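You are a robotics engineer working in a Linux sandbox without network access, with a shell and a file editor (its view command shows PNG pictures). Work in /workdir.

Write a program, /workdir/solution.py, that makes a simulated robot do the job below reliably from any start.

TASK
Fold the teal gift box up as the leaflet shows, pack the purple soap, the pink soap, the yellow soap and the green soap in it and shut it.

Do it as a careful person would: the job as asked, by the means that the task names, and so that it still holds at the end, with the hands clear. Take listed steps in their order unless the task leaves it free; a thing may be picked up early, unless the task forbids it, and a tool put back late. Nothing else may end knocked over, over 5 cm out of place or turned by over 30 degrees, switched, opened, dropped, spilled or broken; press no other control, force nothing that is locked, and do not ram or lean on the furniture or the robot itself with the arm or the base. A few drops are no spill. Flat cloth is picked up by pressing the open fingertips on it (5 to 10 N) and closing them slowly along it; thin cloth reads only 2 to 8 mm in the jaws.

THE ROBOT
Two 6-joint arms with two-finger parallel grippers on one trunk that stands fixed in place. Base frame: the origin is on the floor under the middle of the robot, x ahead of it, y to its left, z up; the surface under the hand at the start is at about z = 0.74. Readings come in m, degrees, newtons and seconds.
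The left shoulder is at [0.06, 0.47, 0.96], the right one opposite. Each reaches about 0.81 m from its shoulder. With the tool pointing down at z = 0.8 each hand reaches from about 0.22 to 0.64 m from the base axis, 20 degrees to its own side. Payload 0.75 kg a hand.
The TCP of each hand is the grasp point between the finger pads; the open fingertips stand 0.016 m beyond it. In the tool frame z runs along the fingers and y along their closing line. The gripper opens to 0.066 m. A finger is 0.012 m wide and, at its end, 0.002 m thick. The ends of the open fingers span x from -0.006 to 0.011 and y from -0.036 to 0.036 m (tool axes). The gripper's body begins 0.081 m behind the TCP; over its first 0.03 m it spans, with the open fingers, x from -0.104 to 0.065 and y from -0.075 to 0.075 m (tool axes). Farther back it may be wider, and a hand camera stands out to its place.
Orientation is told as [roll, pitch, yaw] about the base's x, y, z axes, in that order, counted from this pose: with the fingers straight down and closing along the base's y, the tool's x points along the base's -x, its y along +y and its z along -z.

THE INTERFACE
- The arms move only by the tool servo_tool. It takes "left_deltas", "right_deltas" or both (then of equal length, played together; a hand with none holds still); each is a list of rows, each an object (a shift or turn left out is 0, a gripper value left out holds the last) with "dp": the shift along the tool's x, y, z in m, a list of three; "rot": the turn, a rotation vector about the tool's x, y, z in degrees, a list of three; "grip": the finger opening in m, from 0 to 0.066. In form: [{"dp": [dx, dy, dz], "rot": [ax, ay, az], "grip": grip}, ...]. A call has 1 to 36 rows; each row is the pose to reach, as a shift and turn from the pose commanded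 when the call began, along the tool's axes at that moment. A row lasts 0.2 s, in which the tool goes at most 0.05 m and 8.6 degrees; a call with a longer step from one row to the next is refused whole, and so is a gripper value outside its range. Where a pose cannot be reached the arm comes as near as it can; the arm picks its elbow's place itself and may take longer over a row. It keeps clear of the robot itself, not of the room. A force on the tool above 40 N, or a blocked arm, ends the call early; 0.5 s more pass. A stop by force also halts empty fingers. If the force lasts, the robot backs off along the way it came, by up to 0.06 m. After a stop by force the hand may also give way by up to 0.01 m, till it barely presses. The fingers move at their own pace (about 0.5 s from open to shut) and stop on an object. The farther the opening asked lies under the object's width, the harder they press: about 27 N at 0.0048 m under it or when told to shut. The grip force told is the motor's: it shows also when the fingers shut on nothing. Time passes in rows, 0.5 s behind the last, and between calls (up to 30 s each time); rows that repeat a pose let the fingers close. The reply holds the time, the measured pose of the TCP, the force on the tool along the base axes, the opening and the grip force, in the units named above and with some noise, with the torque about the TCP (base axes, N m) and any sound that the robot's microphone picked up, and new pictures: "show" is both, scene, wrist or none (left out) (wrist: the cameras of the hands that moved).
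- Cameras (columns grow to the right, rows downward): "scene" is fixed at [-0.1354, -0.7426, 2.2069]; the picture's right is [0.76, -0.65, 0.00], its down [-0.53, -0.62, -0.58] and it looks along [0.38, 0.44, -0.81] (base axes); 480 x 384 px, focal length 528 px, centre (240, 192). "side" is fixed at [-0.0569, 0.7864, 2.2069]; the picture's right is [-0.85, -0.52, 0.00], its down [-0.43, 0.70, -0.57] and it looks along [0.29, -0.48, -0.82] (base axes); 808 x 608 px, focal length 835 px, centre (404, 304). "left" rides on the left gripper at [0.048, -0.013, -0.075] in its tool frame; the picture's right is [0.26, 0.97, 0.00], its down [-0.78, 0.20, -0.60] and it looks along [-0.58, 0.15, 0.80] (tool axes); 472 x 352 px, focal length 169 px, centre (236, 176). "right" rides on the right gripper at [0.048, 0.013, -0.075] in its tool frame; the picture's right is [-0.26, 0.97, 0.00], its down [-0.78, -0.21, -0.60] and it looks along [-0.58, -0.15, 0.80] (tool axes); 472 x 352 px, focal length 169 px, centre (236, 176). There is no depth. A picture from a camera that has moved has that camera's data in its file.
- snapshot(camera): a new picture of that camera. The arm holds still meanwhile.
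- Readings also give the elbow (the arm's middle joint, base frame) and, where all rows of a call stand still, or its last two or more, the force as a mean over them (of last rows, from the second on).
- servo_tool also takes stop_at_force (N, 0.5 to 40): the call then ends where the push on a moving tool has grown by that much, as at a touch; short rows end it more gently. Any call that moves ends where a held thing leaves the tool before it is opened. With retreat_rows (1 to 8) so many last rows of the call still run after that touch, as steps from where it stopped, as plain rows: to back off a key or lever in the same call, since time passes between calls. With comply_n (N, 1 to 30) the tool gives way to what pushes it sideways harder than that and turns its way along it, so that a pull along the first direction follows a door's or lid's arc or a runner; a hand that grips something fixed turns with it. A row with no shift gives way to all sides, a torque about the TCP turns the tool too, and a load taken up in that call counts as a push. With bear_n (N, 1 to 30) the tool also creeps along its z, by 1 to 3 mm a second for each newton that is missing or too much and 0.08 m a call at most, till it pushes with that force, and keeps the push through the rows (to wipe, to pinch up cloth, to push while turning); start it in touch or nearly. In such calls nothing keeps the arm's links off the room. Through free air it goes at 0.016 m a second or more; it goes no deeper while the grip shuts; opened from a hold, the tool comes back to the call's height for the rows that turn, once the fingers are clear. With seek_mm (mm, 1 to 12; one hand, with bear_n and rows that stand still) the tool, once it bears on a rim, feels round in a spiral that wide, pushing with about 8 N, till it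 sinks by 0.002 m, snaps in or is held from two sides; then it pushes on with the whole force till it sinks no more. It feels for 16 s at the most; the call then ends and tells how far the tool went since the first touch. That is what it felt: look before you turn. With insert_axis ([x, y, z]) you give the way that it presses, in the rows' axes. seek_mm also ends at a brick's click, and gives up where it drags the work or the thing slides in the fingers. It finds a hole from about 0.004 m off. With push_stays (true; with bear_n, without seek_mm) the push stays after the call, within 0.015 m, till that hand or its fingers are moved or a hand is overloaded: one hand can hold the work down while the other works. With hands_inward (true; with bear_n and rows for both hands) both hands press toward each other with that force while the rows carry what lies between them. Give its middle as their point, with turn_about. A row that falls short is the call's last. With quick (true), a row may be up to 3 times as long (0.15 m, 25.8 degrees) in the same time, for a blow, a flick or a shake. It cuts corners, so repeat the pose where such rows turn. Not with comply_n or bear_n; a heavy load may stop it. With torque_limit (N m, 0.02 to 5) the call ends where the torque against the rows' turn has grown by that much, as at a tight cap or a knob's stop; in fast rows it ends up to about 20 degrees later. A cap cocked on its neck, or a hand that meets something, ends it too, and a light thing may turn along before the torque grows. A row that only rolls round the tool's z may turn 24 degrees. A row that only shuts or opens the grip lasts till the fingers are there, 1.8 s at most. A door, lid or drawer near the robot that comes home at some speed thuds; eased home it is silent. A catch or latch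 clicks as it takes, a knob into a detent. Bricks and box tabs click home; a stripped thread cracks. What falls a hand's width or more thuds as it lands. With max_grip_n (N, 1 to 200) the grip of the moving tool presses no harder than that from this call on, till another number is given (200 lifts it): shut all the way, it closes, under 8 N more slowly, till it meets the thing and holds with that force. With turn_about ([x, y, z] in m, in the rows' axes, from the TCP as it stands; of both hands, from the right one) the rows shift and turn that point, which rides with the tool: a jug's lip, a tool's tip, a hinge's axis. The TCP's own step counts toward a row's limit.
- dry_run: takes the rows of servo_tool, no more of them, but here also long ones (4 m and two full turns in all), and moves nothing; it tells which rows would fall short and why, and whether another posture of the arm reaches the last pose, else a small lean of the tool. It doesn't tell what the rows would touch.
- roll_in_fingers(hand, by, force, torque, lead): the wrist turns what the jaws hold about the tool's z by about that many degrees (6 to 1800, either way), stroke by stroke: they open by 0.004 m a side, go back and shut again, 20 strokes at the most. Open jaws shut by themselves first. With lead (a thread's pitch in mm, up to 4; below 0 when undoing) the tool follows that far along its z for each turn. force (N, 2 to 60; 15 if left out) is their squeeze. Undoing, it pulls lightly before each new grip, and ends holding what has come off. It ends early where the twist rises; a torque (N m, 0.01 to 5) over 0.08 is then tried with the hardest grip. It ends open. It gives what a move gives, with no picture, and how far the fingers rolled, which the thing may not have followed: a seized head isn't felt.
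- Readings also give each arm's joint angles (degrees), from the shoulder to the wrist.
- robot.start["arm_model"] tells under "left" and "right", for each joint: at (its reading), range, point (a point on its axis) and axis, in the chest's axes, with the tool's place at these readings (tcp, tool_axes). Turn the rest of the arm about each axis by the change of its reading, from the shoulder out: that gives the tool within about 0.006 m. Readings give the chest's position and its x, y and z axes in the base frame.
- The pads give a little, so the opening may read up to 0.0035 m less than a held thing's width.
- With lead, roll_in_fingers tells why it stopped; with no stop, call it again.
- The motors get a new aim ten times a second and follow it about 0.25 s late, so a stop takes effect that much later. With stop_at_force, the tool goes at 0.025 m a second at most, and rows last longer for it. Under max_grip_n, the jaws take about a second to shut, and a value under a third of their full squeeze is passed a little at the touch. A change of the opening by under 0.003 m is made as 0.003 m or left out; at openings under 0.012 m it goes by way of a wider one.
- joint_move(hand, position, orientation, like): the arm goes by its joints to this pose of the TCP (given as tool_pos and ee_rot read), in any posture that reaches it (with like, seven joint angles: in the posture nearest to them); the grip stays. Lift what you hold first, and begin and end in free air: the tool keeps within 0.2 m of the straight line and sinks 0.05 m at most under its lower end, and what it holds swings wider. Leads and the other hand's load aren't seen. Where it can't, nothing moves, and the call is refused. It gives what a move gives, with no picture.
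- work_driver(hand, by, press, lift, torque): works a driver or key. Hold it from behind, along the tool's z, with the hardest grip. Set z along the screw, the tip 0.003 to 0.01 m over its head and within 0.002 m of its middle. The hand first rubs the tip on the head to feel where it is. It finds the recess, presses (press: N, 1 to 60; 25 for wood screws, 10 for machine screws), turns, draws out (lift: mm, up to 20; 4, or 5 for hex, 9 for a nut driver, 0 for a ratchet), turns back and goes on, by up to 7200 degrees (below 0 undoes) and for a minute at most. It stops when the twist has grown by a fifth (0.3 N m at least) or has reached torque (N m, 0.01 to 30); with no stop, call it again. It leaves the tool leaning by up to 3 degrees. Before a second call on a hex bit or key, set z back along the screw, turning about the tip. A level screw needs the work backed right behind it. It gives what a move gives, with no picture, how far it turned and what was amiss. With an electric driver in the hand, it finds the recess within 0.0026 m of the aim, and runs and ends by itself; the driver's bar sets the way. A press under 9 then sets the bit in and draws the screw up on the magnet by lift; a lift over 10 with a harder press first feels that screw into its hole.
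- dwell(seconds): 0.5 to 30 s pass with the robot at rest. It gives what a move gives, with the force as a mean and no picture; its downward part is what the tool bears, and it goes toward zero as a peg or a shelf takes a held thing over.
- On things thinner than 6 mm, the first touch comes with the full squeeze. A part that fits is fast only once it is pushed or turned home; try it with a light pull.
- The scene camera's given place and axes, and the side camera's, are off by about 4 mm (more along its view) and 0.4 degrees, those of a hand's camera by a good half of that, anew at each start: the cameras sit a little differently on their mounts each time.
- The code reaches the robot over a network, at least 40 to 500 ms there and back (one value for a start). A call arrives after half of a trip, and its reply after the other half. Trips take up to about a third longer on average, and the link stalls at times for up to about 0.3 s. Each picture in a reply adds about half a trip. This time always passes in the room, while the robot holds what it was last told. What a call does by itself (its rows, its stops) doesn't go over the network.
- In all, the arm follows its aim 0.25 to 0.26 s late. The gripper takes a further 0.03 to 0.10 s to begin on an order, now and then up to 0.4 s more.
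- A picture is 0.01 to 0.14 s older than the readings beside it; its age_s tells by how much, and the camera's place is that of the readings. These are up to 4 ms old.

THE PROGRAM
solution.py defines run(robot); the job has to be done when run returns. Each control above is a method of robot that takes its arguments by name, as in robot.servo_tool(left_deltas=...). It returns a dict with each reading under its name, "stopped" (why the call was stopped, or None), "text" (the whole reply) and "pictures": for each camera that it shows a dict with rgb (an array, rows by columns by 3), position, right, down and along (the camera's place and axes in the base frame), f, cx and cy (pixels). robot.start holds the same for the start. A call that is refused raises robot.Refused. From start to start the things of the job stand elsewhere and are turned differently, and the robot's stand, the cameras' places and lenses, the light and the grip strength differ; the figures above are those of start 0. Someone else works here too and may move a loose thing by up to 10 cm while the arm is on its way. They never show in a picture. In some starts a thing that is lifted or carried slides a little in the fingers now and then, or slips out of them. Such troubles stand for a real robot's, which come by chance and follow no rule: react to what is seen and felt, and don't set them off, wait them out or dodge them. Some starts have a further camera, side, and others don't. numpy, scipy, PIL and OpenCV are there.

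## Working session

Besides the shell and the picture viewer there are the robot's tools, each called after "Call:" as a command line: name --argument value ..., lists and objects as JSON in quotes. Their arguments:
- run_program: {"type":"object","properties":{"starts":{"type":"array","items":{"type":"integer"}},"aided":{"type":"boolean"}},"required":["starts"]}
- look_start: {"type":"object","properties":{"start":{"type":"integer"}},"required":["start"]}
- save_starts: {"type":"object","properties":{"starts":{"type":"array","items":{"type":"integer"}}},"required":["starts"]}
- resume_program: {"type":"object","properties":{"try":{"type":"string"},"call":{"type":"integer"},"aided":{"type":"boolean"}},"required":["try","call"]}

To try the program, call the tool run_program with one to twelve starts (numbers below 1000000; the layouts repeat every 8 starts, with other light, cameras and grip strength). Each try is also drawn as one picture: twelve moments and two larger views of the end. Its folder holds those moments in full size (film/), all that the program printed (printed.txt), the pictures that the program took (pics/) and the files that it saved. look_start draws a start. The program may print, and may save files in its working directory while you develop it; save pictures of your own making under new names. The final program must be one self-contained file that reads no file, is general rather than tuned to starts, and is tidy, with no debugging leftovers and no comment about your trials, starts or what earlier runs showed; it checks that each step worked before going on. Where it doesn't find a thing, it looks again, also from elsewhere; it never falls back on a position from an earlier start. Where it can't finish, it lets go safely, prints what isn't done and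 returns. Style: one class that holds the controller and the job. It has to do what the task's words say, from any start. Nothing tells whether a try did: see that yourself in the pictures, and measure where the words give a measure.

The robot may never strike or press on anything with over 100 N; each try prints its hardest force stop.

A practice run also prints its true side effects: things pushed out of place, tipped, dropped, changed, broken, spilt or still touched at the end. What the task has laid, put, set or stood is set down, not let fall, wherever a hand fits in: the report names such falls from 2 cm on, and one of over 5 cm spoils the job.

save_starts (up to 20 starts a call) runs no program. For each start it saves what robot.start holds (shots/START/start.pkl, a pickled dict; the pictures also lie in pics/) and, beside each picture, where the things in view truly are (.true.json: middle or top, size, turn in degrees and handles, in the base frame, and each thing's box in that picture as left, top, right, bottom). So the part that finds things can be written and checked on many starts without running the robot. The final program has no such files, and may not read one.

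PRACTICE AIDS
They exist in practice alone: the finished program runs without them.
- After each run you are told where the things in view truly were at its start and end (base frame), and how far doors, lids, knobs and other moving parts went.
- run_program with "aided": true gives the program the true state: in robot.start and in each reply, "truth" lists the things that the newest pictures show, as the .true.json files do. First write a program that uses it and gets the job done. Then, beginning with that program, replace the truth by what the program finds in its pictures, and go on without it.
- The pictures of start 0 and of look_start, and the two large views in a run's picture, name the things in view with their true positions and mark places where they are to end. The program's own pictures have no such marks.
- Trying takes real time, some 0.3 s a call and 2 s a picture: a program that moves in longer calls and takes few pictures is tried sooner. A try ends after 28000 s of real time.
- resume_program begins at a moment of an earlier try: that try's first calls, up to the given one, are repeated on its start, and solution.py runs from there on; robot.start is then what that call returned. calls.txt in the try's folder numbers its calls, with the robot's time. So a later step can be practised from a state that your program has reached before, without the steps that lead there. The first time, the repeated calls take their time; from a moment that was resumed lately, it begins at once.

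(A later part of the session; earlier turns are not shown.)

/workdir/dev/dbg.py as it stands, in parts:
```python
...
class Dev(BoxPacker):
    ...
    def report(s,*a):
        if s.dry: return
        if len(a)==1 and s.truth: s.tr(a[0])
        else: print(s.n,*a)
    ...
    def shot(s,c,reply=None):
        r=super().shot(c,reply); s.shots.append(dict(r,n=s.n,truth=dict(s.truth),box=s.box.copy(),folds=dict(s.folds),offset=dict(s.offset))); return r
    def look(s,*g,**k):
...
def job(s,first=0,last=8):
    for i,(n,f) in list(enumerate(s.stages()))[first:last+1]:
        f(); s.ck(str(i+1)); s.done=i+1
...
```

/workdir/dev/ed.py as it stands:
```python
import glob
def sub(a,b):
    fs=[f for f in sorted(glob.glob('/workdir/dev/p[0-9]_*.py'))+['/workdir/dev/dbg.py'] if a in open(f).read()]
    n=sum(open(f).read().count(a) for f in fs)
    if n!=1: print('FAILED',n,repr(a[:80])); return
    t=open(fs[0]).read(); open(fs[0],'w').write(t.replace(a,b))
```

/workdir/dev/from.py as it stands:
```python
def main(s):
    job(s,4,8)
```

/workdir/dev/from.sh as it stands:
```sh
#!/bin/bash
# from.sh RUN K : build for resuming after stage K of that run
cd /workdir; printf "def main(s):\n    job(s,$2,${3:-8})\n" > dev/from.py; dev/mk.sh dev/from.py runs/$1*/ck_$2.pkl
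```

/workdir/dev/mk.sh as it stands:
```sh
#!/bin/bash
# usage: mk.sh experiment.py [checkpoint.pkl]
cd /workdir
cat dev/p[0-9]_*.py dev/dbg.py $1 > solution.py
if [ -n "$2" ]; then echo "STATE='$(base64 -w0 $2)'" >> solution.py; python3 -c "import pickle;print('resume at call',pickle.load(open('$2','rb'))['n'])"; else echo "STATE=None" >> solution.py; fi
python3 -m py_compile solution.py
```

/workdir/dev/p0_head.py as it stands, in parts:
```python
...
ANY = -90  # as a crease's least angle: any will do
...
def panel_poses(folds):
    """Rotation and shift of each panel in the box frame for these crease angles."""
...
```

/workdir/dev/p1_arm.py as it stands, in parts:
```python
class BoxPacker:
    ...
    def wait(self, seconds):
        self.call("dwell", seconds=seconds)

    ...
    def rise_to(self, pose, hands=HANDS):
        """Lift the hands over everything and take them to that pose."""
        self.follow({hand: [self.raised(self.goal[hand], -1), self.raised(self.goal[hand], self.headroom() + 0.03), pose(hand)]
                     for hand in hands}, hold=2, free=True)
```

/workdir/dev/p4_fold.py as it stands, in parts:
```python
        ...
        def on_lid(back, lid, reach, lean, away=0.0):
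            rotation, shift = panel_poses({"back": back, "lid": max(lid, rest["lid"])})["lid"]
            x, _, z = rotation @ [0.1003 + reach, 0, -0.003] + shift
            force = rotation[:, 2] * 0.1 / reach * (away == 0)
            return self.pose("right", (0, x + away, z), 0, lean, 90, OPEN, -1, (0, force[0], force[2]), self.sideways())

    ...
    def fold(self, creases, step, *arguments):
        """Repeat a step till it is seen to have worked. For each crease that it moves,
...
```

```bash
cd /workdir; grep -v "every row" runs/078_start8/out.txt | grep -vE "app:take|ins:pack|roll \||purple|pink|yellow|green" | sed -E 's/([0-9]\.[0-9])[0-9]{6,}/\1/' | cut -c1-175
```

```text
187 app:shift_box a0.95 n257 mv [ 3 -1  0] err [ 2.8 -1.4  0.5] 
194 ins:shift_box a0.97 n532 mv [-5  1  0] err [-0.2 -1.1  0.1] 
197 app:roll_front a0.98 n352 mv [ 1 -1  0] err [ 0.7 -2.4  0.4] 
211 squeezed | front=91 inner=121 top=58 | ([0.389, 0.001, 0.741], -1.0, 0) | err L [6 0 2] R [4 2 4] Ft 0.1 -0.4
217 app:press_top a0.95 n255 mv [ 4  2 -1] err [ 0.2 -1.6  0.2] 
219 press 10.0 [-10.3, -12.4, 26.0] [-0.051   0.0715  0.0492]
220 press 12.3 [-5.5, -7.9, 28.1] [-0.0508  0.0713  0.0489]
221 press 15.3 [-5.1, -7.7, 30.5] [-0.0506  0.0708  0.0485]
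222 pressed | inner=101 rs=88 top=79 | ([0.389, 0.002, 0.742], -1.0, 0) | err L [5 1 0] R [ 1 -1  6] Ft 0.2 0.0
  > 223 heard: click, click
223 dragged | inner=99 ls=89 top=81 | ([0.389, 0.003, 0.742], -1.0, 0) | err L [5 1 0] R [ 1 -1  6] Ft -0.7 0.1
224 dragged | inner=97 top=84 | ([0.388, 0.003, 0.742], -1.0, 0) | err L [4 1 0] R [ 1 -1  5] Ft -0.5 0.1
225 dragged | inner=94 top=86 | ([0.388, 0.003, 0.742], -1.0, 0) | err L [ 4  2 -1] R [1 0 5] Ft -0.6 0.1
227 released | inner=89 top=91 | ([0.388, 0.003, 0.741], -1.0, 0) | err L [ 0  5 -7] R [2 0 5] Ft -0.5 0.1
230 app:press_top a0.94 n368 mv [1 3 1] err [ 2.  -0.3  0.3] 
232 press 10.0 [-8.0, 11.9, 28.4] [-0.0516  0.072   0.0463]
233 pressed | inner=87 top=94 | ([0.388, 0.003, 0.741], 0.0, 0) | err L [0 2 4] R [2 0 4] Ft -0.2 0.1
236 ins:fold a0.96 n678 mv [-4  0  0] err [-0.7 -0.8 -0.1] front=90~1(89.3) top=114~6(92.5) inner=77~6(86.5) ls=91~2(89.7) rs=93~2(89.7)
== ck 5 call 236 t 495.6
245 app:get_under a0.96 n218 mv [ 1 -1  0] err [ 1.7 -1.7 -0.1] 
247 tipped |  | ([0.344, -0.05, 0.752], 0.0, 10) | err L [0 0 0] R [1 0 0] Ft 0.1 -0.1
252 held | inner=89 lw=26 | ([0.344, -0.049, 0.742], 0.0, 0) | err L [-1  1 -3] R [4 2 4] Ft -0.1 0.1
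254 steer | lw=129 | ([0.345, -0.049, 0.742], 0.0, 0) | err L [ 5  7 -1] R [5 0 4] Ft -2.0 -0.1
255 steer | lw=150 | ([0.345, -0.049, 0.742], 0.0, 0) | err L [ 4  5 -2] R [5 0 4] Ft -2.3 -0.1
256 steer | lw=159 | ([0.345, -0.049, 0.742], 0.0, 0) | err L [ 4  6 -2] R [5 0 4] Ft -2.3 -0.1
257 steer | lw=166 | ([0.345, -0.049, 0.742], 0.0, 0) | err L [ 4  6 -1] R [5 0 4] Ft -2.2 -0.1
258 flap over | lw=170 | ([0.345, -0.049, 0.742], 0.0, 0) | err L [ 1  0 -2] R [5 0 4] Ft -1.5 -0.1
262 ins:fold a0.98 n619 mv [-4  2  0] err [-0.7 -1.4  0.3] lw=105~2(101.4)
271 app:get_under a0.96 n213 mv [-1  1  0] err [2.  1.7 0. ] 
273 tipped | inner=90 top=90 | ([0.342, 0.049, 0.751], 0.0, 9) | err L [1 1 0] R [0 0 1] Ft -0.5 0.2
278 held | lw=101 rw=32 | ([0.346, 0.044, 0.742], -1.0, 0) | err L [ 3 -3  6] R [ 2 -2 -2] Ft 0.2 -0.4
280 steer | rw=144 | ([0.347, 0.044, 0.742], -1.0, 0) | err L [ 4 -2  6] R [ 3 -4 -2] Ft 0.0 -1.8
281 steer | rw=155 | ([0.347, 0.044, 0.742], -1.0, 0) | err L [ 4 -2  6] R [ 3 -5 -2] Ft 0.0 -2.0
282 steer | rw=167 | ([0.347, 0.044, 0.742], -1.0, 0) | err L [ 4 -2  6] R [ 0  0 -2] Ft 0.0 -1.6
283 steer | rw=171 | ([0.347, 0.044, 0.742], -1.0, 0) | err L [ 4 -2  6] R [-1  2 -2] Ft 0.0 -1.2
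284 flap over |  | ([0.347, 0.044, 0.742], -1.0, 0) | err L [ 4 -2  6] R [-2  4 -2] Ft 0.0 -1.0
288 ins:fold a0.94 n629 mv [-1 -6 -1] err [-1.6 -0.6 -0.2] rw=109~2(103.1)
297 app:get_under a0.97 n327 mv [ 2 -1  1] err [ 1.  -0.5  0.3] 
299 tipped | inner=92 rw=103 top=89 | ([0.382, 0.084, 0.751], -90.0, 10) | err L [ 0 -3  4] R [-2  2 -1] Ft 0.3 1.0
304 held | lid=2 top=87 tuck=12 | ([0.391, 0.082, 0.742], 269.0, 0) | err L [ 3 -2  4] R [ 0  0 -2] Ft 0.0 -0.1
306 steer | lid=0 tuck=69 | ([0.394, 0.085, 0.742], 267.0, 0) | err L [2 1 2] R [-2 -5 -4] Ft -0.1 -2.4
307 steer | tuck=86 | ([0.394, 0.085, 0.742], 267.0, 0) | err L [2 1 2] R [-1 -4 -3] Ft -0.2 -2.7
308 steer | tuck=102 | ([0.394, 0.085, 0.742], 267.0, 0) | err L [2 1 2] R [-1 -2 -2] Ft -0.1 -2.7
309 steer | tuck=106 | ([0.394, 0.085, 0.742], 267.0, 0) | err L [2 1 2] R [-1 -2 -1] Ft -0.1 -2.7
310 flap over | tuck=116 | ([0.394, 0.086, 0.742], 267.0, 0) | err L [2 1 2] R [-3  0 -2] Ft -0.1 -2.0
314 ins:fold a0.96 n643 mv [11  0 -3] err [ 0.6 -2.   0.3] tuck=57~0(67.6)
323 app:get_under a0.97 n254 mv [5 4 0] err [2.  3.7 0.1] 
325 tipped | inner=94 lid=-2 tuck=64 | ([0.384, 0.085, 0.751], 270.0, 9) | err L [-1  0 -1] R [0 2 0] Ft 0.3 0.5
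330 held | lid=0 | ([0.387, 0.084, 0.742], -90.0, 0) | err L [ 2 -1  1] R [1 2 0] Ft 0.1 0.1
332 steer | tuck=112 | ([0.387, 0.084, 0.742], -90.0, 0) | err L [ 2 -1  1] R [-1  0  0] Ft 0.1 -1.5
333 steer | tuck=124 | ([0.387, 0.084, 0.742], -90.0, 0) | err L [ 2 -1  1] R [ 0 -1 -1] Ft 0.1 -1.5
334 steer | tuck=130 | ([0.387, 0.084, 0.742], -90.0, 0) | err L [ 2 -1  1] R [ 0 -2 -1] Ft 0.1 -1.8
335 steer | tuck=134 | ([0.387, 0.084, 0.742], -90.0, 0) | err L [ 2 -1  1] R [ 0 -2 -1] Ft 0.1 -2.0
336 flap over | tuck=137 | ([0.387, 0.084, 0.742], -90.0, 0) | err L [ 2 -1  1] R [ 0 -1 -2] Ft 0.1 -1.7
340 ins:fold a0.95 n641 mv [ 3 -6  0] err [ 3.5 -2.4  0. ] tuck=57~0(81.1)
== ck 6 call 340 t 736.2
349 app:get_under a0.98 n313 mv [ 4 -1  1] err [-1.1 -0.7  0.9] 
351 tipped | lid=-2 tuck=79 | ([0.386, 0.084, 0.752], -90.0, 10) | err L [-1 -1  0] R [-1  0 -1] Ft 0.3 0.5
359 back up | back=91 lbe=90 lid=11 top=84 | ([0.389, 0.086, 0.741], -89.0, 0) | err L [ 0 -1  1] R [0 0 0] Ft 0.1 -0.5
364 ins:fold a0.94 n455 mv [ 5  1 -1] err [ 1.5 -1.2 -0.6] back=43~0(46.5)
== ck 7 call 364 t 807.5
374 ins:move_tray a0.91 n562 mv [-2  2  1] err [ 1.6 -1.2  0.1] 
385 pac:attempt a0.94 n287 mv [ 0 -2  0] err [ 1.8 -2.7 -0.2] 
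390 packed | back=46 inner=96 lid=0 | ([0.345, -0.005, 0.741], 2.0, 0) | err L [-3  0 -5] R [ 0  0 -1] Ft 0.1 -0.0
400 pac:attempt a0.90 n307 mv [2 2 0] err [2.7 1.5 0.2] 
405 packed | lbe=85 | ([0.344, 0.002, 0.741], 1.0, 0) | err L [-2 -2  0] R [-2 -1 -5] Ft 0.2 0.3
415 pac:attempt a0.83 n275 mv [ 0 -2  0] err [ 1.5 -3.3 -0.4] 
420 packed |  | ([0.344, 0.001, 0.741], 1.0, 0) | err L [-2  2 -4] R [ 1  0 -3] Ft -0.3 -0.0
430 pac:attempt a0.87 n301 mv [2 2 0] err [3.4 1.  0.2] 
435 packed |  | ([0.344, 0.001, 0.741], 1.0, 0) | err L [ 1 -5  2] R [-1 -1 -1] Ft 0.2 0.2
== ck 8 call 438 t 962.6
448 ins:move_tray a0.86 n463 mv [1 0 1] err [ 4.2 -0.1  0.2] 
451 app:shut_lid a0.79 n435 mv [-3 -2  0] err [ 1.  -2.5 -0.5] 
455 steer | back=91 lbe=90 lid=11 rbe=90 top=82 | ([0.359, 0.028, 0.752], -89.0, 11) | err L [2 1 0] R [ 0 -2  0] Ft -0.3 -0.8
456 steer | lid=32 | ([0.359, 0.028, 0.749], -89.0, 7) | err L [3 0 0] R [ 3 -2  1] Ft -0.6 -1.3
457 steer | lid=47 | ([0.359, 0.029, 0.744], -89.0, 3) | err L [2 1 0] R [ 2 -3  0] Ft -0.8 -1.5
458 ready | lid=50 | ([0.357, 0.039, 0.741], -88.0, 0) | err L [ 1 -1  1] R [1 0 1] Ft -0.1 0.0
460 shu:attempt a0.93 n118 mv [-13  14   1] err [-11.4   1.4   0.2] back=70~3(90.6) lid=66~4(50.4)
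461 steer |  | ([0.352, 0.049, 0.741], -89.0, 0) | err L [2 1 0] R [ 9 -4  1] Ft -0.6 -1.2
462 steer | lid=48 tuck=111 | ([0.351, 0.052, 0.741], -89.0, 0) | err L [0 0 0] R [ 8 -3  2] Ft -1.3 -2.7
463 steer | lid=50 tuck=128 | ([0.348, 0.054, 0.741], -90.0, 0) | err L [-1  1  0] R [2 2 3] Ft -1.5 -2.7
464 steer | back=88 lid=57 | ([0.347, 0.051, 0.741], 270.0, 0) | err L [0 0 1] R [-2  5  2] Ft -1.6 -2.1
465 guide 0.0149 [-0.0521  0.0015  0.0341]
466 steer | back=91 lid=64 tuck=104 | ([0.347, 0.044, 0.742], 269.0, 0) | err L [ 1  3 -3] R [-3  3  3] Ft -1.0 -0.1
467 steer | rbe=93 tuck=100 | ([0.35, 0.046, 0.741], -89.0, 0) | err L [ 3  4 -2] R [0 2 9] Ft -1.9 0.1
468 steer | lid=74 tuck=107 | ([0.352, 0.046, 0.741], -88.0, 0) | err L [ 3  3 -1] R [1 3 5] Ft -2.7 0.5
469 steer | lid=82 rbe=90 tuck=109 | ([0.35, 0.045, 0.741], -87.0, 0) | err L [ 1  2 -1] R [0 1 0] Ft -2.8 0.8
471 left out | back=88 lid=85 tuck=93 | ([0.35, 0.045, 0.741], -87.0, 0) | err L [0 0 2] R [ 0  0 -1] Ft 0.2 0.3
473 pressed | lbe=92 lid=94 rbe=91 tuck=86 | ([0.35, 0.045, 0.741], -87.0, 0) | err L [-1  0  2] R [ 0 -1 -3] Ft 0.0 0.4
476 ins:fold a0.85 n399 mv [5 7 1] err [0.9 1.9 0.1] back=42~1(52.0) lid=64~1(55.3) tuck=68~1(81.5)
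479 app:shut_lid a0.86 n343 mv [ 1 -1  0] err [ 1.6  1.1 -0.2] 
483 steer | back=86 lid=82 rbe=89 tuck=62 | ([0.359, 0.052, 0.741], -86.0, 0) | err L [7 5 0] R [ 8  6 20] Ft -1.7 -0.2
484 steer | tuck=60 | ([0.355, 0.044, 0.741], -83.0, 0) | err L [-3 -3  0] R [ 4 11 23] Ft -0.7 0.4
485 steer | tuck=58 | ([0.353, 0.039, 0.741], -83.0, 0) | err L [-3 -4  0] R [ 2 13 23] Ft 0.1 0.9
486 ready | lbe=89 | ([0.353, 0.039, 0.741], -84.0, 0) | err L [0 0 0] R [ 2 10 19] Ft -0.5 0.7
488 shu:attempt a0.98 n193 mv [ -1 -10   4] err [-2.  -1.5  0.3] back=89~0(85.7) lid=77~1(83.3)
489 steer |  | ([0.353, 0.039, 0.742], -84.0, 0) | err L [1 0 0] R [-4 17 22] Ft -0.5 2.3
490 steer | lid=85 tuck=52 | ([0.356, 0.036, 0.741], -83.0, 0) | err L [1 1 1] R [-1 15 21] Ft -1.4 3.0
491 steer | lid=88 tuck=36 | ([0.36, 0.032, 0.741], -83.0, 0) | err L [5 3 2] R [ 4 11 20] Ft -2.6 2.0
492 steer | lid=91 tuck=12 | ([0.363, 0.029, 0.741], -83.0, 0) | err L [7 2 8] R [ 7  9 19] Ft -3.9 1.4
shut lid: the left hand holds 26.0 mm
500 ins:fold a0.90 n347 mv [ 15 -11   0] err [ 2.5 -2.1 -0. ] back=59~1(52.6) lid=48~2(55.6) tuck=43~3(36.8)
510 ins:move_tray a0.90 n328 mv [ 3 -2  3] err [ 2.5 -0.9 -0.3] 
513 app:shut_lid a0.87 n383 mv [ 1 -4  0] err [ 3.9 -5.3 -0.3] 
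517 steer | back=69 inner=98 lw=105 lid=64 rw=106 tuck=37 | ([0.373, 0.032, 0.741], -86.0, 0) | err L [10  6 -1] R [10  4 19] Ft -2.1 -0.9
518 steer | rbe=104 | ([0.372, 0.029, 0.741], -86.0, 0) | err L [ 7  3 -1] R [ 6  5 16] Ft -3.4 -1.1
519 steer | back=72 rbe=107 rw=108 | ([0.372, 0.028, 0.741], -86.0, 0) | err L [ 4  2 -2] R [ 6  7 21] Ft -3.8 -1.4
520 ready | back=75 lw=112 rbe=111 rw=112 | ([0.373, 0.032, 0.741], -86.0, 0) | err L [ 0  1 -1] R [ 7 10 26] Ft -0.5 0.1
522 shu:attempt a0.94 n246 mv [13  7  1] err [ 6.1 -2.2  0.2] back=82~0(74.9) lid=53~0(63.1)
523 steer | rbe=109 rw=116 | ([0.378, 0.038, 0.741], -86.0, 0) | err L [0 1 0] R [ 0  9 24] Ft -0.2 1.0
524 steer | tuck=46 | ([0.379, 0.039, 0.741], -86.0, 0) | err L [-1  3 -2] R [ 1 10 24] Ft -1.0 1.0
525 steer | rbe=103 rw=119 tuck=58 | ([0.381, 0.039, 0.741], -86.0, 0) | err L [ 0  7 -4] R [ 3  9 24] Ft -1.9 1.0
526 steer | rbe=101 tuck=73 | ([0.382, 0.039, 0.741], -86.0, 0) | err L [ 1  5 -2] R [ 3  9 24] Ft -2.5 1.2
527 guide 0.0147 [-0.0531  0.0017  0.0339]
528 steer | back=77 lid=68 rbe=95 rw=129 tuck=44 | ([0.383, 0.038, 0.741], -86.0, 0) | err L [ 2  4 -2] R [ 4  9 24] Ft -1.4 -0.6
529 steer | lw=140 lid=73 rw=140 tuck=22 | ([0.383, 0.038, 0.741], -86.0, 0) | err L [ 2  4 -2] R [ 4 10 24] Ft -2.3 -0.2
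530 steer | back=79 lw=150 lid=78 rw=150 tuck=-1 | ([0.383, 0.038, 0.741], -86.0, 0) | err L [ 2  3 -1] R [ 3 13 22] Ft -3.2 0.6
531 steer | lw=152 lid=79 rw=152 tuck=-9 | ([0.383, 0.038, 0.741], -86.0, 0) | err L [ 2  3 -1] R [ 3 13 22] Ft -3.4 1.4
533 left out | lw=154 rbe=89 rw=155 tuck=8 | ([0.383, 0.038, 0.741], -86.0, 0) | err L [-1 -2  1] R [ 3 12 21] Ft 0.5 0.8
535 pressed | back=77 lw=166 lid=90 rw=166 | ([0.383, 0.037, 0.741], -86.0, 0) | err L [-1 -1  1] R [ 2 12 20] Ft 0.4 0.9
538 ins:fold a0.89 n356 mv [4 5 0] err [ 1.7 -0.1  0.2] back=63~1(52.2) lid=39~2(55.4) tuck=35~3(8.6)
548 ins:move_tray a0.90 n360 mv [ 5 -1  1] err [ 2.3  0.1 -0. ] 
551 app:shut_lid a0.88 n432 mv [-8  0  0] err [-5.8 -0.4  0.1] 
555 steer | back=68 lid=64 rbe=93 rw=103 top=80 | ([0.365, 0.028, 0.741], -88.0, 0) | err L [ 1  2 -1] R [1 4 9] Ft -0.4 -0.1
556 steer | rbe=95 | ([0.365, 0.028, 0.741], -88.0, 0) | err L [ 1  2 -1] R [2 3 8] Ft -0.7 -0.1
557 steer | back=71 rbe=98 | ([0.37, 0.031, 0.741], -87.0, 0) | err L [ 4  5 -2] R [ 8  3 17] Ft -1.8 -0.9
558 ready | back=76 lbe=104 rbe=104 | ([0.372, 0.036, 0.741], -87.0, 0) | err L [ 0  1 -2] R [ 9  7 18] Ft -0.3 -0.2
560 shu:attempt a0.91 n228 mv [15  8  2] err [ 1.3 -0.7  0.4] back=80~0(76.2) lid=58~1(63.0)
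561 steer | back=84 lid=62 rbe=89 tuck=38 | ([0.379, 0.04, 0.741], -87.0, 0) | err L [ 1  5 -2] R [ 1  7 18] Ft -1.1 0.6
562 steer | lid=54 tuck=74 | ([0.379, 0.04, 0.741], -87.0, 0) | err L [1 4 0] R [ 2  7 19] Ft -2.6 0.3
563 steer | tuck=89 | ([0.379, 0.041, 0.741], -87.0, 0) | err L [ 1  6 -1] R [ 2  7 19] Ft -3.5 0.2
564 steer | tuck=102 | ([0.379, 0.041, 0.741], -87.0, 0) | err L [-2  1  1] R [ 2  7 19] Ft -2.7 0.5
565 guide 0.0143 [-0.0503 -0.0026  0.0361]
566 steer | lid=60 tuck=86 | ([0.38, 0.039, 0.741], -87.0, 0) | err L [-2  1  0] R [ 3  7 19] Ft -0.6 -0.7
567 steer | back=83 lid=69 tuck=84 | ([0.38, 0.039, 0.741], -87.0, 0) | err L [-2  1  1] R [ 4  5 18] Ft -0.6 -0.8
568 steer | lbe=89 lid=72 | ([0.383, 0.041, 0.741], -87.0, 0) | err L [2 2 2] R [ 7  5 19] Ft -1.2 -1.0
569 steer |  | ([0.383, 0.041, 0.741], -87.0, 0) | err L [2 2 1] R [ 7  5 22] Ft -2.0 -1.3
571 left out | lw=101 lid=75 tuck=31 | ([0.384, 0.041, 0.741], -86.0, 0) | err L [ 0 -2  0] R [ 7  6 17] Ft 0.5 -0.1
573 pressed | back=85 lid=82 | ([0.384, 0.041, 0.741], -86.0, 0) | err L [ 0 -2  1] R [ 7  7 17] Ft 0.5 0.2
576 ins:fold a0.88 n351 mv [12  4  0] err [ 0.8 -1.6 -0.3] back=60~1(52.4) lid=46~2(55.5) tuck=41~3(31.0)
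Trouble the back does not stay folded
SUMMARY done 8 calls 576 back=52 front=89 inner=98 lbe=89 lfe=90 ls=92 lw=100 lid=56 rbe=89 rfe=90 rs=92 rw=102 top=81 tuck=31
```

```bash
cd /workdir; for r in runs/059* runs/06* runs/07*; do [ -f $r/out.txt ] && { a=$(grep -oE "^[0-9]+ (steer|flap over|left out|pressed|ins:fold).*tuck=[-0-9~.()]+" $r/out.txt | sed -E 's/^[0-9]+ (steer|flap over|left out|pressed|ins:fold).*tuck=/\1:/' | sed 's/steer://' | head -16 | tr '\n' ' '); [ -n "$a" ] && echo "$(basename $r) $a"; }; done
```

```text
059_start4 83 99 107 113 flap over:117 ins:fold:63~2(68.9) 
061_start4 86 119 123 118 113 110 left out:72 pressed:40 ins:fold:63~1(57.6) 58 63 91 102 112 115 112 
062_start4 71 99 116 129 105 left out:91 pressed:85 ins:fold:95~9(84.4) 
063_start3 ins:fold:1~1(0.0) 68 91 120 126 flap over:130 ins:fold:63~1(76.4) 77 100 117 125 102 104 106 left out:94 pressed:88 
067_start5 71 96 114 117 flap over:121 ins:fold:62~1(71.1) 66 69 92 112 120 102 104 left out:90 pressed:84 ins:fold:97~9(84.4) 
076_start8 77 100 110 116 flap over:121 ins:fold:69~7(71.0) 94 115 120 71 ins:fold:73~2(68.6) 69 84 106 117 71 
078_start8 69 86 102 106 flap over:116 ins:fold:57~0(67.6) 112 124 130 134 flap over:137 ins:fold:57~0(81.1) 111 128 104 100 
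```

```bash
cd /workdir/dev; python3 - <<'E'
from ed import sub
sub('self.fold({"tuck": (72, 57)}, self.fold_flap, "right", "tuck", 130)','self.fold({"tuck": (66, 42)}, self.fold_flap, "right", "tuck", 124)')
sub('''        def on_lid(back, lid, reach, lean, away=0.0):
            rotation, shift = panel_poses({"back": back, "lid": max(lid, rest["lid"])})["lid"]
''','''        def on_lid(back, lid, away=0.0):
            lid = min(max(lid, rest["lid"]), 53)
            reach, lean = (np.interp(lid, [8, 25, 40, 53], row) for row in ([0.095, 0.075, 0.062, 0.056], [50, 48, 45, 42]))
            rotation, shift = panel_poses({"back": back, "lid": lid})["lid"]
''')
sub('on_lid(rest["back"] - 5, 0, 0.095, 50, 0.04)','on_lid(rest["back"] - 5, 0, 0.04)')
sub('[on_lid(rest["back"], 0, 0.095, 50), on_lid(65, 8, 0.095, 50), on_lid(88, 10, 0.09, 50)]','[on_lid(rest["back"], 0), on_lid(65, 8), on_lid(88, 12)]')
sub('goals = [on_lid(90, 25, 0.075, 48), on_lid(90, 40, 0.062, 45), on_lid(90, 53, 0.056, 42)]','goals = [on_lid(90, lid) for lid in (25, 40, 53)]')
sub('''        self.look({"back": 90, "lid": 55})
''','''        self.folds["back"] = 90
        self.look({"lid": 53})
''')
E
cd ..
dev/from.sh 078_start8 8
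```

```text
resume at call 438
```

Call:
resume_program --try "078_start8" --call 438 --aided true

```text
start 8: the program ran to its end; ended at 1155 s after 104 calls; force stops 0; side effects: none; picture: runs/079_start8/film.png
truly, at the start (base frame, m): teal gift box middle [0.388, -0.002, 0.741], turned -101.0 degrees; purple soap middle [0.404, 0.27, 0.749], turned -46.0 degrees; teal gift box inside top [0.389, -0.002, 0.743], turned -101.0 degrees; pink soap middle [0.604, 0.185, 0.749], turned -60.0 degrees; yellow soap middle [0.395, -0.284, 0.749], turned -68.0 degrees; green soap middle [0.506, -0.23, 0.749], turned -107.0 degrees; teal gift box right side middle [0.363, -0.131, 0.741], turned to 0.0 degrees (shut 90.0, open 0.0); teal gift box right front ear middle [0.283, -0.116, 0.741], turned to 0.0 degrees (shut 90.0, open 0.0); teal gift box right back ear middle [0.441, -0.146, 0.741], turned to 0.0 degrees (shut 90.0, open 0.0); teal gift box left front ear middle [0.333, 0.143, 0.741], turned to 0.0 degrees (shut 90.0, open 0.0); teal gift box front wall middle [0.309, 0.013, 0.741], turned to -0.0 degrees (shut 90.0, open 0.0); teal gift box wall top middle [0.286, 0.018, 0.741], turned to -0.0 degrees (shut 90.0, open 0.0); teal gift box left side middle [0.413, 0.128, 0.741], turned to 0.0 degrees (shut 90.0, open 0.0); teal gift box inner wall middle [0.263, 0.022, 0.741], turned to -0.0 degrees (shut 90.0, open 0.0); teal gift box back wall middle [0.466, -0.017, 0.741], turned to -0.0 degrees (shut 90.0, open 0.0); teal gift box right lid wing middle [0.519, -0.151, 0.741], turned to 0.0 degrees (shut 90.0, open 0.0)
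truly, at the end (base frame, m): teal gift box middle [0.367, 0.04, 0.741], turned -178.0 degrees; purple soap middle [0.441, 0.038, 0.752], turned -180.0 degrees; teal gift box inside top [0.367, 0.038, 0.743], turned -178.0 degrees; pink soap middle [0.392, 0.036, 0.752], turned -178.0 degrees; yellow soap middle [0.291, 0.03, 0.752], turned -179.0 degrees; green soap middle [0.339, 0.036, 0.752], turned -179.0 degrees; teal gift box wall top middle [0.365, 0.096, 0.783], turned to 82.3 degrees (shut 90.0, open 0.0); teal gift box lid flap middle [0.366, 0.087, 0.78], turned to 90.4 degrees (shut 90.0, open 0.0); teal gift box front wall middle [0.365, 0.099, 0.762], turned to 89.3 degrees (shut 90.0, open 0.0); teal gift box inner wall middle [0.365, 0.092, 0.763], turned to 96.6 degrees (shut 90.0, open 0.0); teal gift box left front ear middle [0.451, 0.098, 0.762], turned to 89.5 degrees (shut 90.0, open 0.0); teal gift box lid middle [0.367, 0.032, 0.789], turned to 86.4 degrees (shut 90.0, open 0.0); teal gift box right front ear middle [0.28, 0.093, 0.762], turned to 89.5 degrees (shut 90.0, open 0.0); teal gift box left lid wing middle [0.471, 0.039, 0.775], turned to 99.9 degrees (shut 90.0, open 0.0); teal gift box back wall middle [0.368, -0.021, 0.762], turned to 86.2 degrees (shut 90.0, open 0.0); teal gift box left side middle [0.478, 0.043, 0.762], turned to 89.8 degrees (shut 90.0, open 0.0)
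truly, parts that move: teal gift box right side turns from 90 (shut) to 0 (open) degrees: 0 at the start, 0 to 89.7 on the way, 89.7 at the end; teal gift box right front ear turns from 90 (shut) to 0 (open) degrees: 0 at the start, 0 to 106.5 on the way, 89.5 at the end; teal gift box right back ear turns from 90 (shut) to 0 (open) degrees: 0 at the start, 0 to 95.1 on the way, 89.5 at the end; teal gift box left front ear turns from 90 (shut) to 0 (open) degrees: 0 at the start, 0 to 101.7 on the way, 89.5 at the end; teal gift box front wall turns from 90 (shut) to 0 (open) degrees: -0 at the start, -0 to 92 on the way, 89.3 at the end; teal gift box wall top turns from 90 (shut) to 0 (open) degrees: -0 at the start, -0.2 to 93.9 on the way, 82.3 at the end; teal gift box left side turns from 90 (shut) to 0 (open) degrees: 0 at the start, 0 to 89.8 on the way, 89.8 at the end; teal gift box inner wall turns from 90 (shut) to 0 (open) degrees: -0 at the start, -0.6 to 120.8 on the way, 96.6 at the end
SUMMARY done 9 calls 542 back=86 front=89 inner=97 lbe=90 lfe=90 ls=90 lw=100 lid=86 rbe=90 rfe=90 rs=90 rw=102 top=82 tuck=90
```

```bash
cd /workdir; grep -v "every row" runs/079_start8/out.txt | sed -E 's/([0-9]\.[0-9])[0-9]{6,}/\1/' | cut -c1-175
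```

```text
441 app:take_tray a0.86 n519 mv [1 1 0] err [ 3.1  0.3 -0.2] 
448 ins:move_tray a0.85 n466 mv [1 0 1] err [ 4.7 -0.3 -0.3] 
451 app:shut_lid a0.81 n439 mv [-3 -3  0] err [ 1.1 -3.3 -0.4] 
455 steer | back=91 lbe=90 lid=11 rbe=90 top=82 | ([0.358, 0.028, 0.752], -89.0, 10) | err L [2 1 0] R [ 0 -1  0] Ft -0.4 -0.8
456 steer | lid=30 | ([0.359, 0.029, 0.748], -89.0, 7) | err L [2 1 0] R [ 2 -2  1] Ft -0.7 -1.3
457 steer | lid=46 | ([0.358, 0.029, 0.744], -89.0, 3) | err L [2 1 0] R [ 2 -2  0] Ft -1.1 -1.5
458 ready | lid=50 | ([0.357, 0.039, 0.741], -88.0, 0) | err L [1 0 0] R [1 0 2] Ft -0.2 -0.0
460 shu:attempt a0.97 n198 mv [ 3 13  1] err [ 4.5 -0.5  0.2] lid=42~2(49.7)
461 steer | tuck=82 | ([0.362, 0.049, 0.741], -88.0, 0) | err L [1 3 0] R [ 1 -1  2] Ft -0.4 -0.2
462 steer | tuck=109 | ([0.363, 0.05, 0.741], -88.0, 0) | err L [1 2 0] R [1 0 3] Ft -1.5 -0.9
463 steer | tuck=126 | ([0.363, 0.05, 0.741], -88.0, 0) | err L [1 0 1] R [1 0 2] Ft -1.5 -1.2
464 steer | lid=53 tuck=128 | ([0.363, 0.05, 0.741], -88.0, 0) | err L [1 0 2] R [1 0 1] Ft -1.4 -1.3
465 guide 0.0145 [-0.0489  0.0007  0.0353]
466 steer | lid=67 tuck=105 | ([0.363, 0.04, 0.742], -88.0, 0) | err L [ 1 -1 -1] R [1 0 1] Ft -0.5 -0.9
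467 steer | lid=74 | ([0.363, 0.041, 0.742], -88.0, 0) | err L [1 0 0] R [ 1 -1  0] Ft -0.6 -1.0
468 steer | lid=80 tuck=110 | ([0.364, 0.042, 0.741], -88.0, 0) | err L [2 2 1] R [2 0 0] Ft -1.1 -1.0
469 steer |  | ([0.364, 0.042, 0.741], -88.0, 0) | err L [2 2 1] R [ 2 -1  1] Ft -1.7 -1.1
471 left out | back=88 lid=88 tuck=91 | ([0.363, 0.044, 0.741], -87.0, 0) | err L [-1 -1  2] R [ 1 -1 -2] Ft 0.5 0.2
473 pressed | back=90 lbe=93 lid=93 tuck=87 | ([0.363, 0.044, 0.741], -87.0, 0) | err L [-2 -1  2] R [ 1 -1 -1] Ft 0.4 -0.0
476 ins:fold a0.87 n361 mv [3 6 0] err [ 1.3  0.4 -0.2] back=48~2(51.9) lid=58~2(54.8) tuck=74~3(81.4)
479 app:shut_lid a0.85 n323 mv [-1 -1  0] err [ 0.2 -1.1 -0.4] 
483 steer | back=80 lbe=89 lid=64 tuck=81 | ([0.363, 0.044, 0.741], -87.0, 0) | err L [ 2 -1 -1] R [0 0 0] Ft -0.1 -0.5
484 steer |  | ([0.363, 0.044, 0.741], -87.0, 0) | err L [ 2 -1 -1] R [0 0 0] Ft -0.1 -0.4
485 steer |  | ([0.364, 0.044, 0.741], -87.0, 0) | err L [ 2 -1 -1] R [0 0 0] Ft -0.1 -0.1
486 ready | back=83 lid=69 | ([0.364, 0.045, 0.741], -87.0, 0) | err L [ 0 -1 -1] R [1 0 0] Ft -0.0 -0.1
488 shu:attempt a0.96 n193 mv [9 2 0] err [ 8.2 -0.  -0.1] lid=62~2(68.7)
489 steer | lid=71 | ([0.365, 0.047, 0.741], -87.0, 0) | err L [-1  0  0] R [-1  1 -1] Ft 0.0 0.6
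490 steer | tuck=99 | ([0.365, 0.047, 0.741], -87.0, 0) | err L [ 0 -1  0] R [-1  1 -1] Ft -0.8 0.3
491 steer | tuck=112 | ([0.366, 0.047, 0.741], -87.0, 0) | err L [ 0 -1  1] R [-1  1 -2] Ft -0.9 0.3
492 steer | back=85 lid=76 | ([0.367, 0.044, 0.741], -87.0, 0) | err L [ 1 -1  2] R [ 2 -1 -2] Ft -0.9 0.0
493 guide 0.0141 [-0.0475  0.0013  0.0371]
494 steer | back=88 lid=70 tuck=101 | ([0.367, 0.045, 0.742], -87.0, 0) | err L [ 1 -2  1] R [ 2 -1  2] Ft -0.3 -1.1
495 steer | lid=76 tuck=103 | ([0.367, 0.045, 0.742], -87.0, 1) | err L [ 2 -1  1] R [2 0 3] Ft -0.4 -1.4
496 steer | lid=84 tuck=106 | ([0.367, 0.046, 0.743], -87.0, 2) | err L [2 0 2] R [0 1 2] Ft -0.7 -1.1
497 steer |  | ([0.366, 0.046, 0.742], -87.0, 1) | err L [2 0 2] R [0 0 2] Ft -1.0 -1.1
499 left out | lid=90 tuck=89 | ([0.365, 0.048, 0.741], -87.0, 0) | err L [0 0 1] R [-1  0 -2] Ft 0.2 0.4
501 pressed | lbe=92 lid=94 rbe=92 tuck=86 | ([0.365, 0.048, 0.741], -87.0, 0) | err L [-1  0  1] R [-1  0  0] Ft 0.3 0.4
504 ins:fold a0.86 n369 mv [-5  6  0] err [ 1.9  2.6 -0.3] back=42~1(89.1) lid=63~1(55.4) tuck=68~1(81.5)
507 app:take_tray a0.89 n398 mv [ 2 -2  0] err [ 4.   0.8 -0.5] 
514 ins:move_tray a0.88 n398 mv [0 4 1] err [ 1.9  2.1 -0.3] 
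517 app:shut_lid a0.85 n346 mv [0 0 0] err [ 1.8  1.8 -0.4] 
521 steer | back=79 lbe=89 lid=64 rbe=95 tuck=81 | ([0.365, 0.035, 0.741], -88.0, 0) | err L [3 3 0] R [2 0 1] Ft -0.9 -0.9
522 steer | rbe=89 | ([0.365, 0.035, 0.741], -88.0, 0) | err L [3 2 0] R [2 1 0] Ft -1.5 -0.9
523 steer |  | ([0.365, 0.034, 0.741], -88.0, 0) | err L [2 2 0] R [2 1 0] Ft -2.1 -1.0
524 ready | back=83 lid=68 | ([0.364, 0.036, 0.741], -89.0, 0) | err L [-1 -1 -3] R [1 0 1] Ft 0.2 -0.0
526 shu:attempt a0.96 n200 mv [11  3  1] err [ 8.2 -0.3  0.1] lid=60~2(68.4)
527 steer | lid=71 | ([0.366, 0.038, 0.741], -88.0, 0) | err L [0 0 0] R [-2  2  0] Ft -0.1 0.7
528 steer | tuck=100 | ([0.366, 0.038, 0.741], -88.0, 0) | err L [ 0 -1  1] R [-2  2 -1] Ft -0.8 0.5
529 steer | lid=73 tuck=112 | ([0.367, 0.038, 0.741], -88.0, 0) | err L [2 0 1] R [1 2 1] Ft -1.1 0.2
530 steer | back=85 lid=77 tuck=110 | ([0.369, 0.035, 0.741], -87.0, 0) | err L [3 1 2] R [4 0 0] Ft -1.5 -0.3
531 guide 0.0141 [-0.0488  0.0015  0.0366]
532 steer | back=89 lid=65 tuck=101 | ([0.369, 0.036, 0.741], -87.0, 0) | err L [ 2 -1  1] R [4 0 5] Ft -0.6 -1.1
533 steer | lid=64 tuck=99 | ([0.37, 0.039, 0.741], -88.0, 0) | err L [3 2 1] R [ 5  1 12] Ft -1.1 -1.6
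534 steer | lid=74 tuck=106 | ([0.369, 0.04, 0.741], -89.0, 0) | err L [4 2 1] R [3 2 7] Ft -1.9 -1.8
535 steer | lid=84 tuck=108 | ([0.368, 0.038, 0.741], -89.0, 0) | err L [3 1 1] R [2 1 2] Ft -2.6 -1.7
537 left out | back=87 lid=90 tuck=88 | ([0.367, 0.04, 0.741], -88.0, 0) | err L [-1  0 -1] R [-1  1 -2] Ft 0.3 0.4
539 pressed | back=90 lid=94 tuck=86 | ([0.367, 0.04, 0.741], -88.0, 0) | err L [-2  0 -1] R [-1  0  0] Ft 0.3 0.4
542 ins:fold a0.96 n762 mv [-7  2  0] err [-0.7 -2.5  0. ] back=86~1(86.2) lid=88~1(86.4) tuck=96~9(90.4)
== ck 9 call 542 t 1154.7
SUMMARY done 9 calls 542 back=86 front=89 inner=97 lbe=90 lfe=90 ls=90 lw=100 lid=86 rbe=90 rfe=90 rs=90 rw=102 top=82 tuck=90
```

View /workdir/runs/079_start8/film.png

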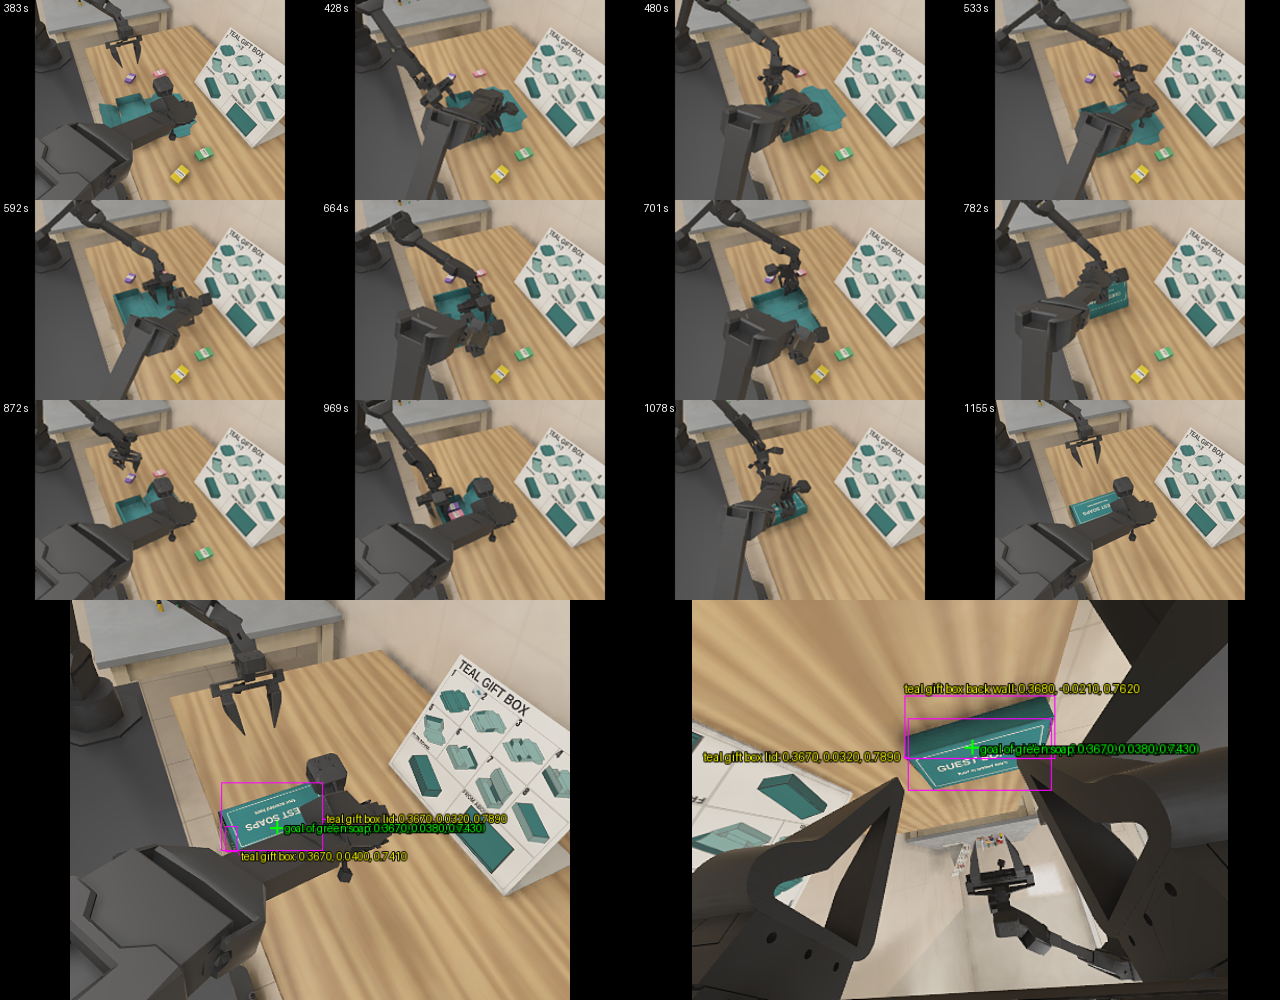

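```bash
cd /workdir/dev; python3 - <<'E'
from ed import sub
sub('''        self.wait(3)
        self.report("pressed")

    # ---- the soaps''','''        self.wait(3)
        self.report("pressed")
        self.rise_to(self.over_box)
        self.report("left alone")
        self.wait(15)

    # ---- the soaps''')
sub('{"back": (87, 75), "lid": (93, 81), "tuck": (86, 70)}','{"back": (87, 80), "lid": (93, 87), "tuck": (86, ANY)}')
E
cat > full.py <<'E'
def main(s):
    job(s)
    for _ in range(2):
        s.wait(30); s.shot('left'); s.shot('right'); s.report('later')
E
cd ..; dev/mk.sh dev/full.py; nproc
```

```text
2
```

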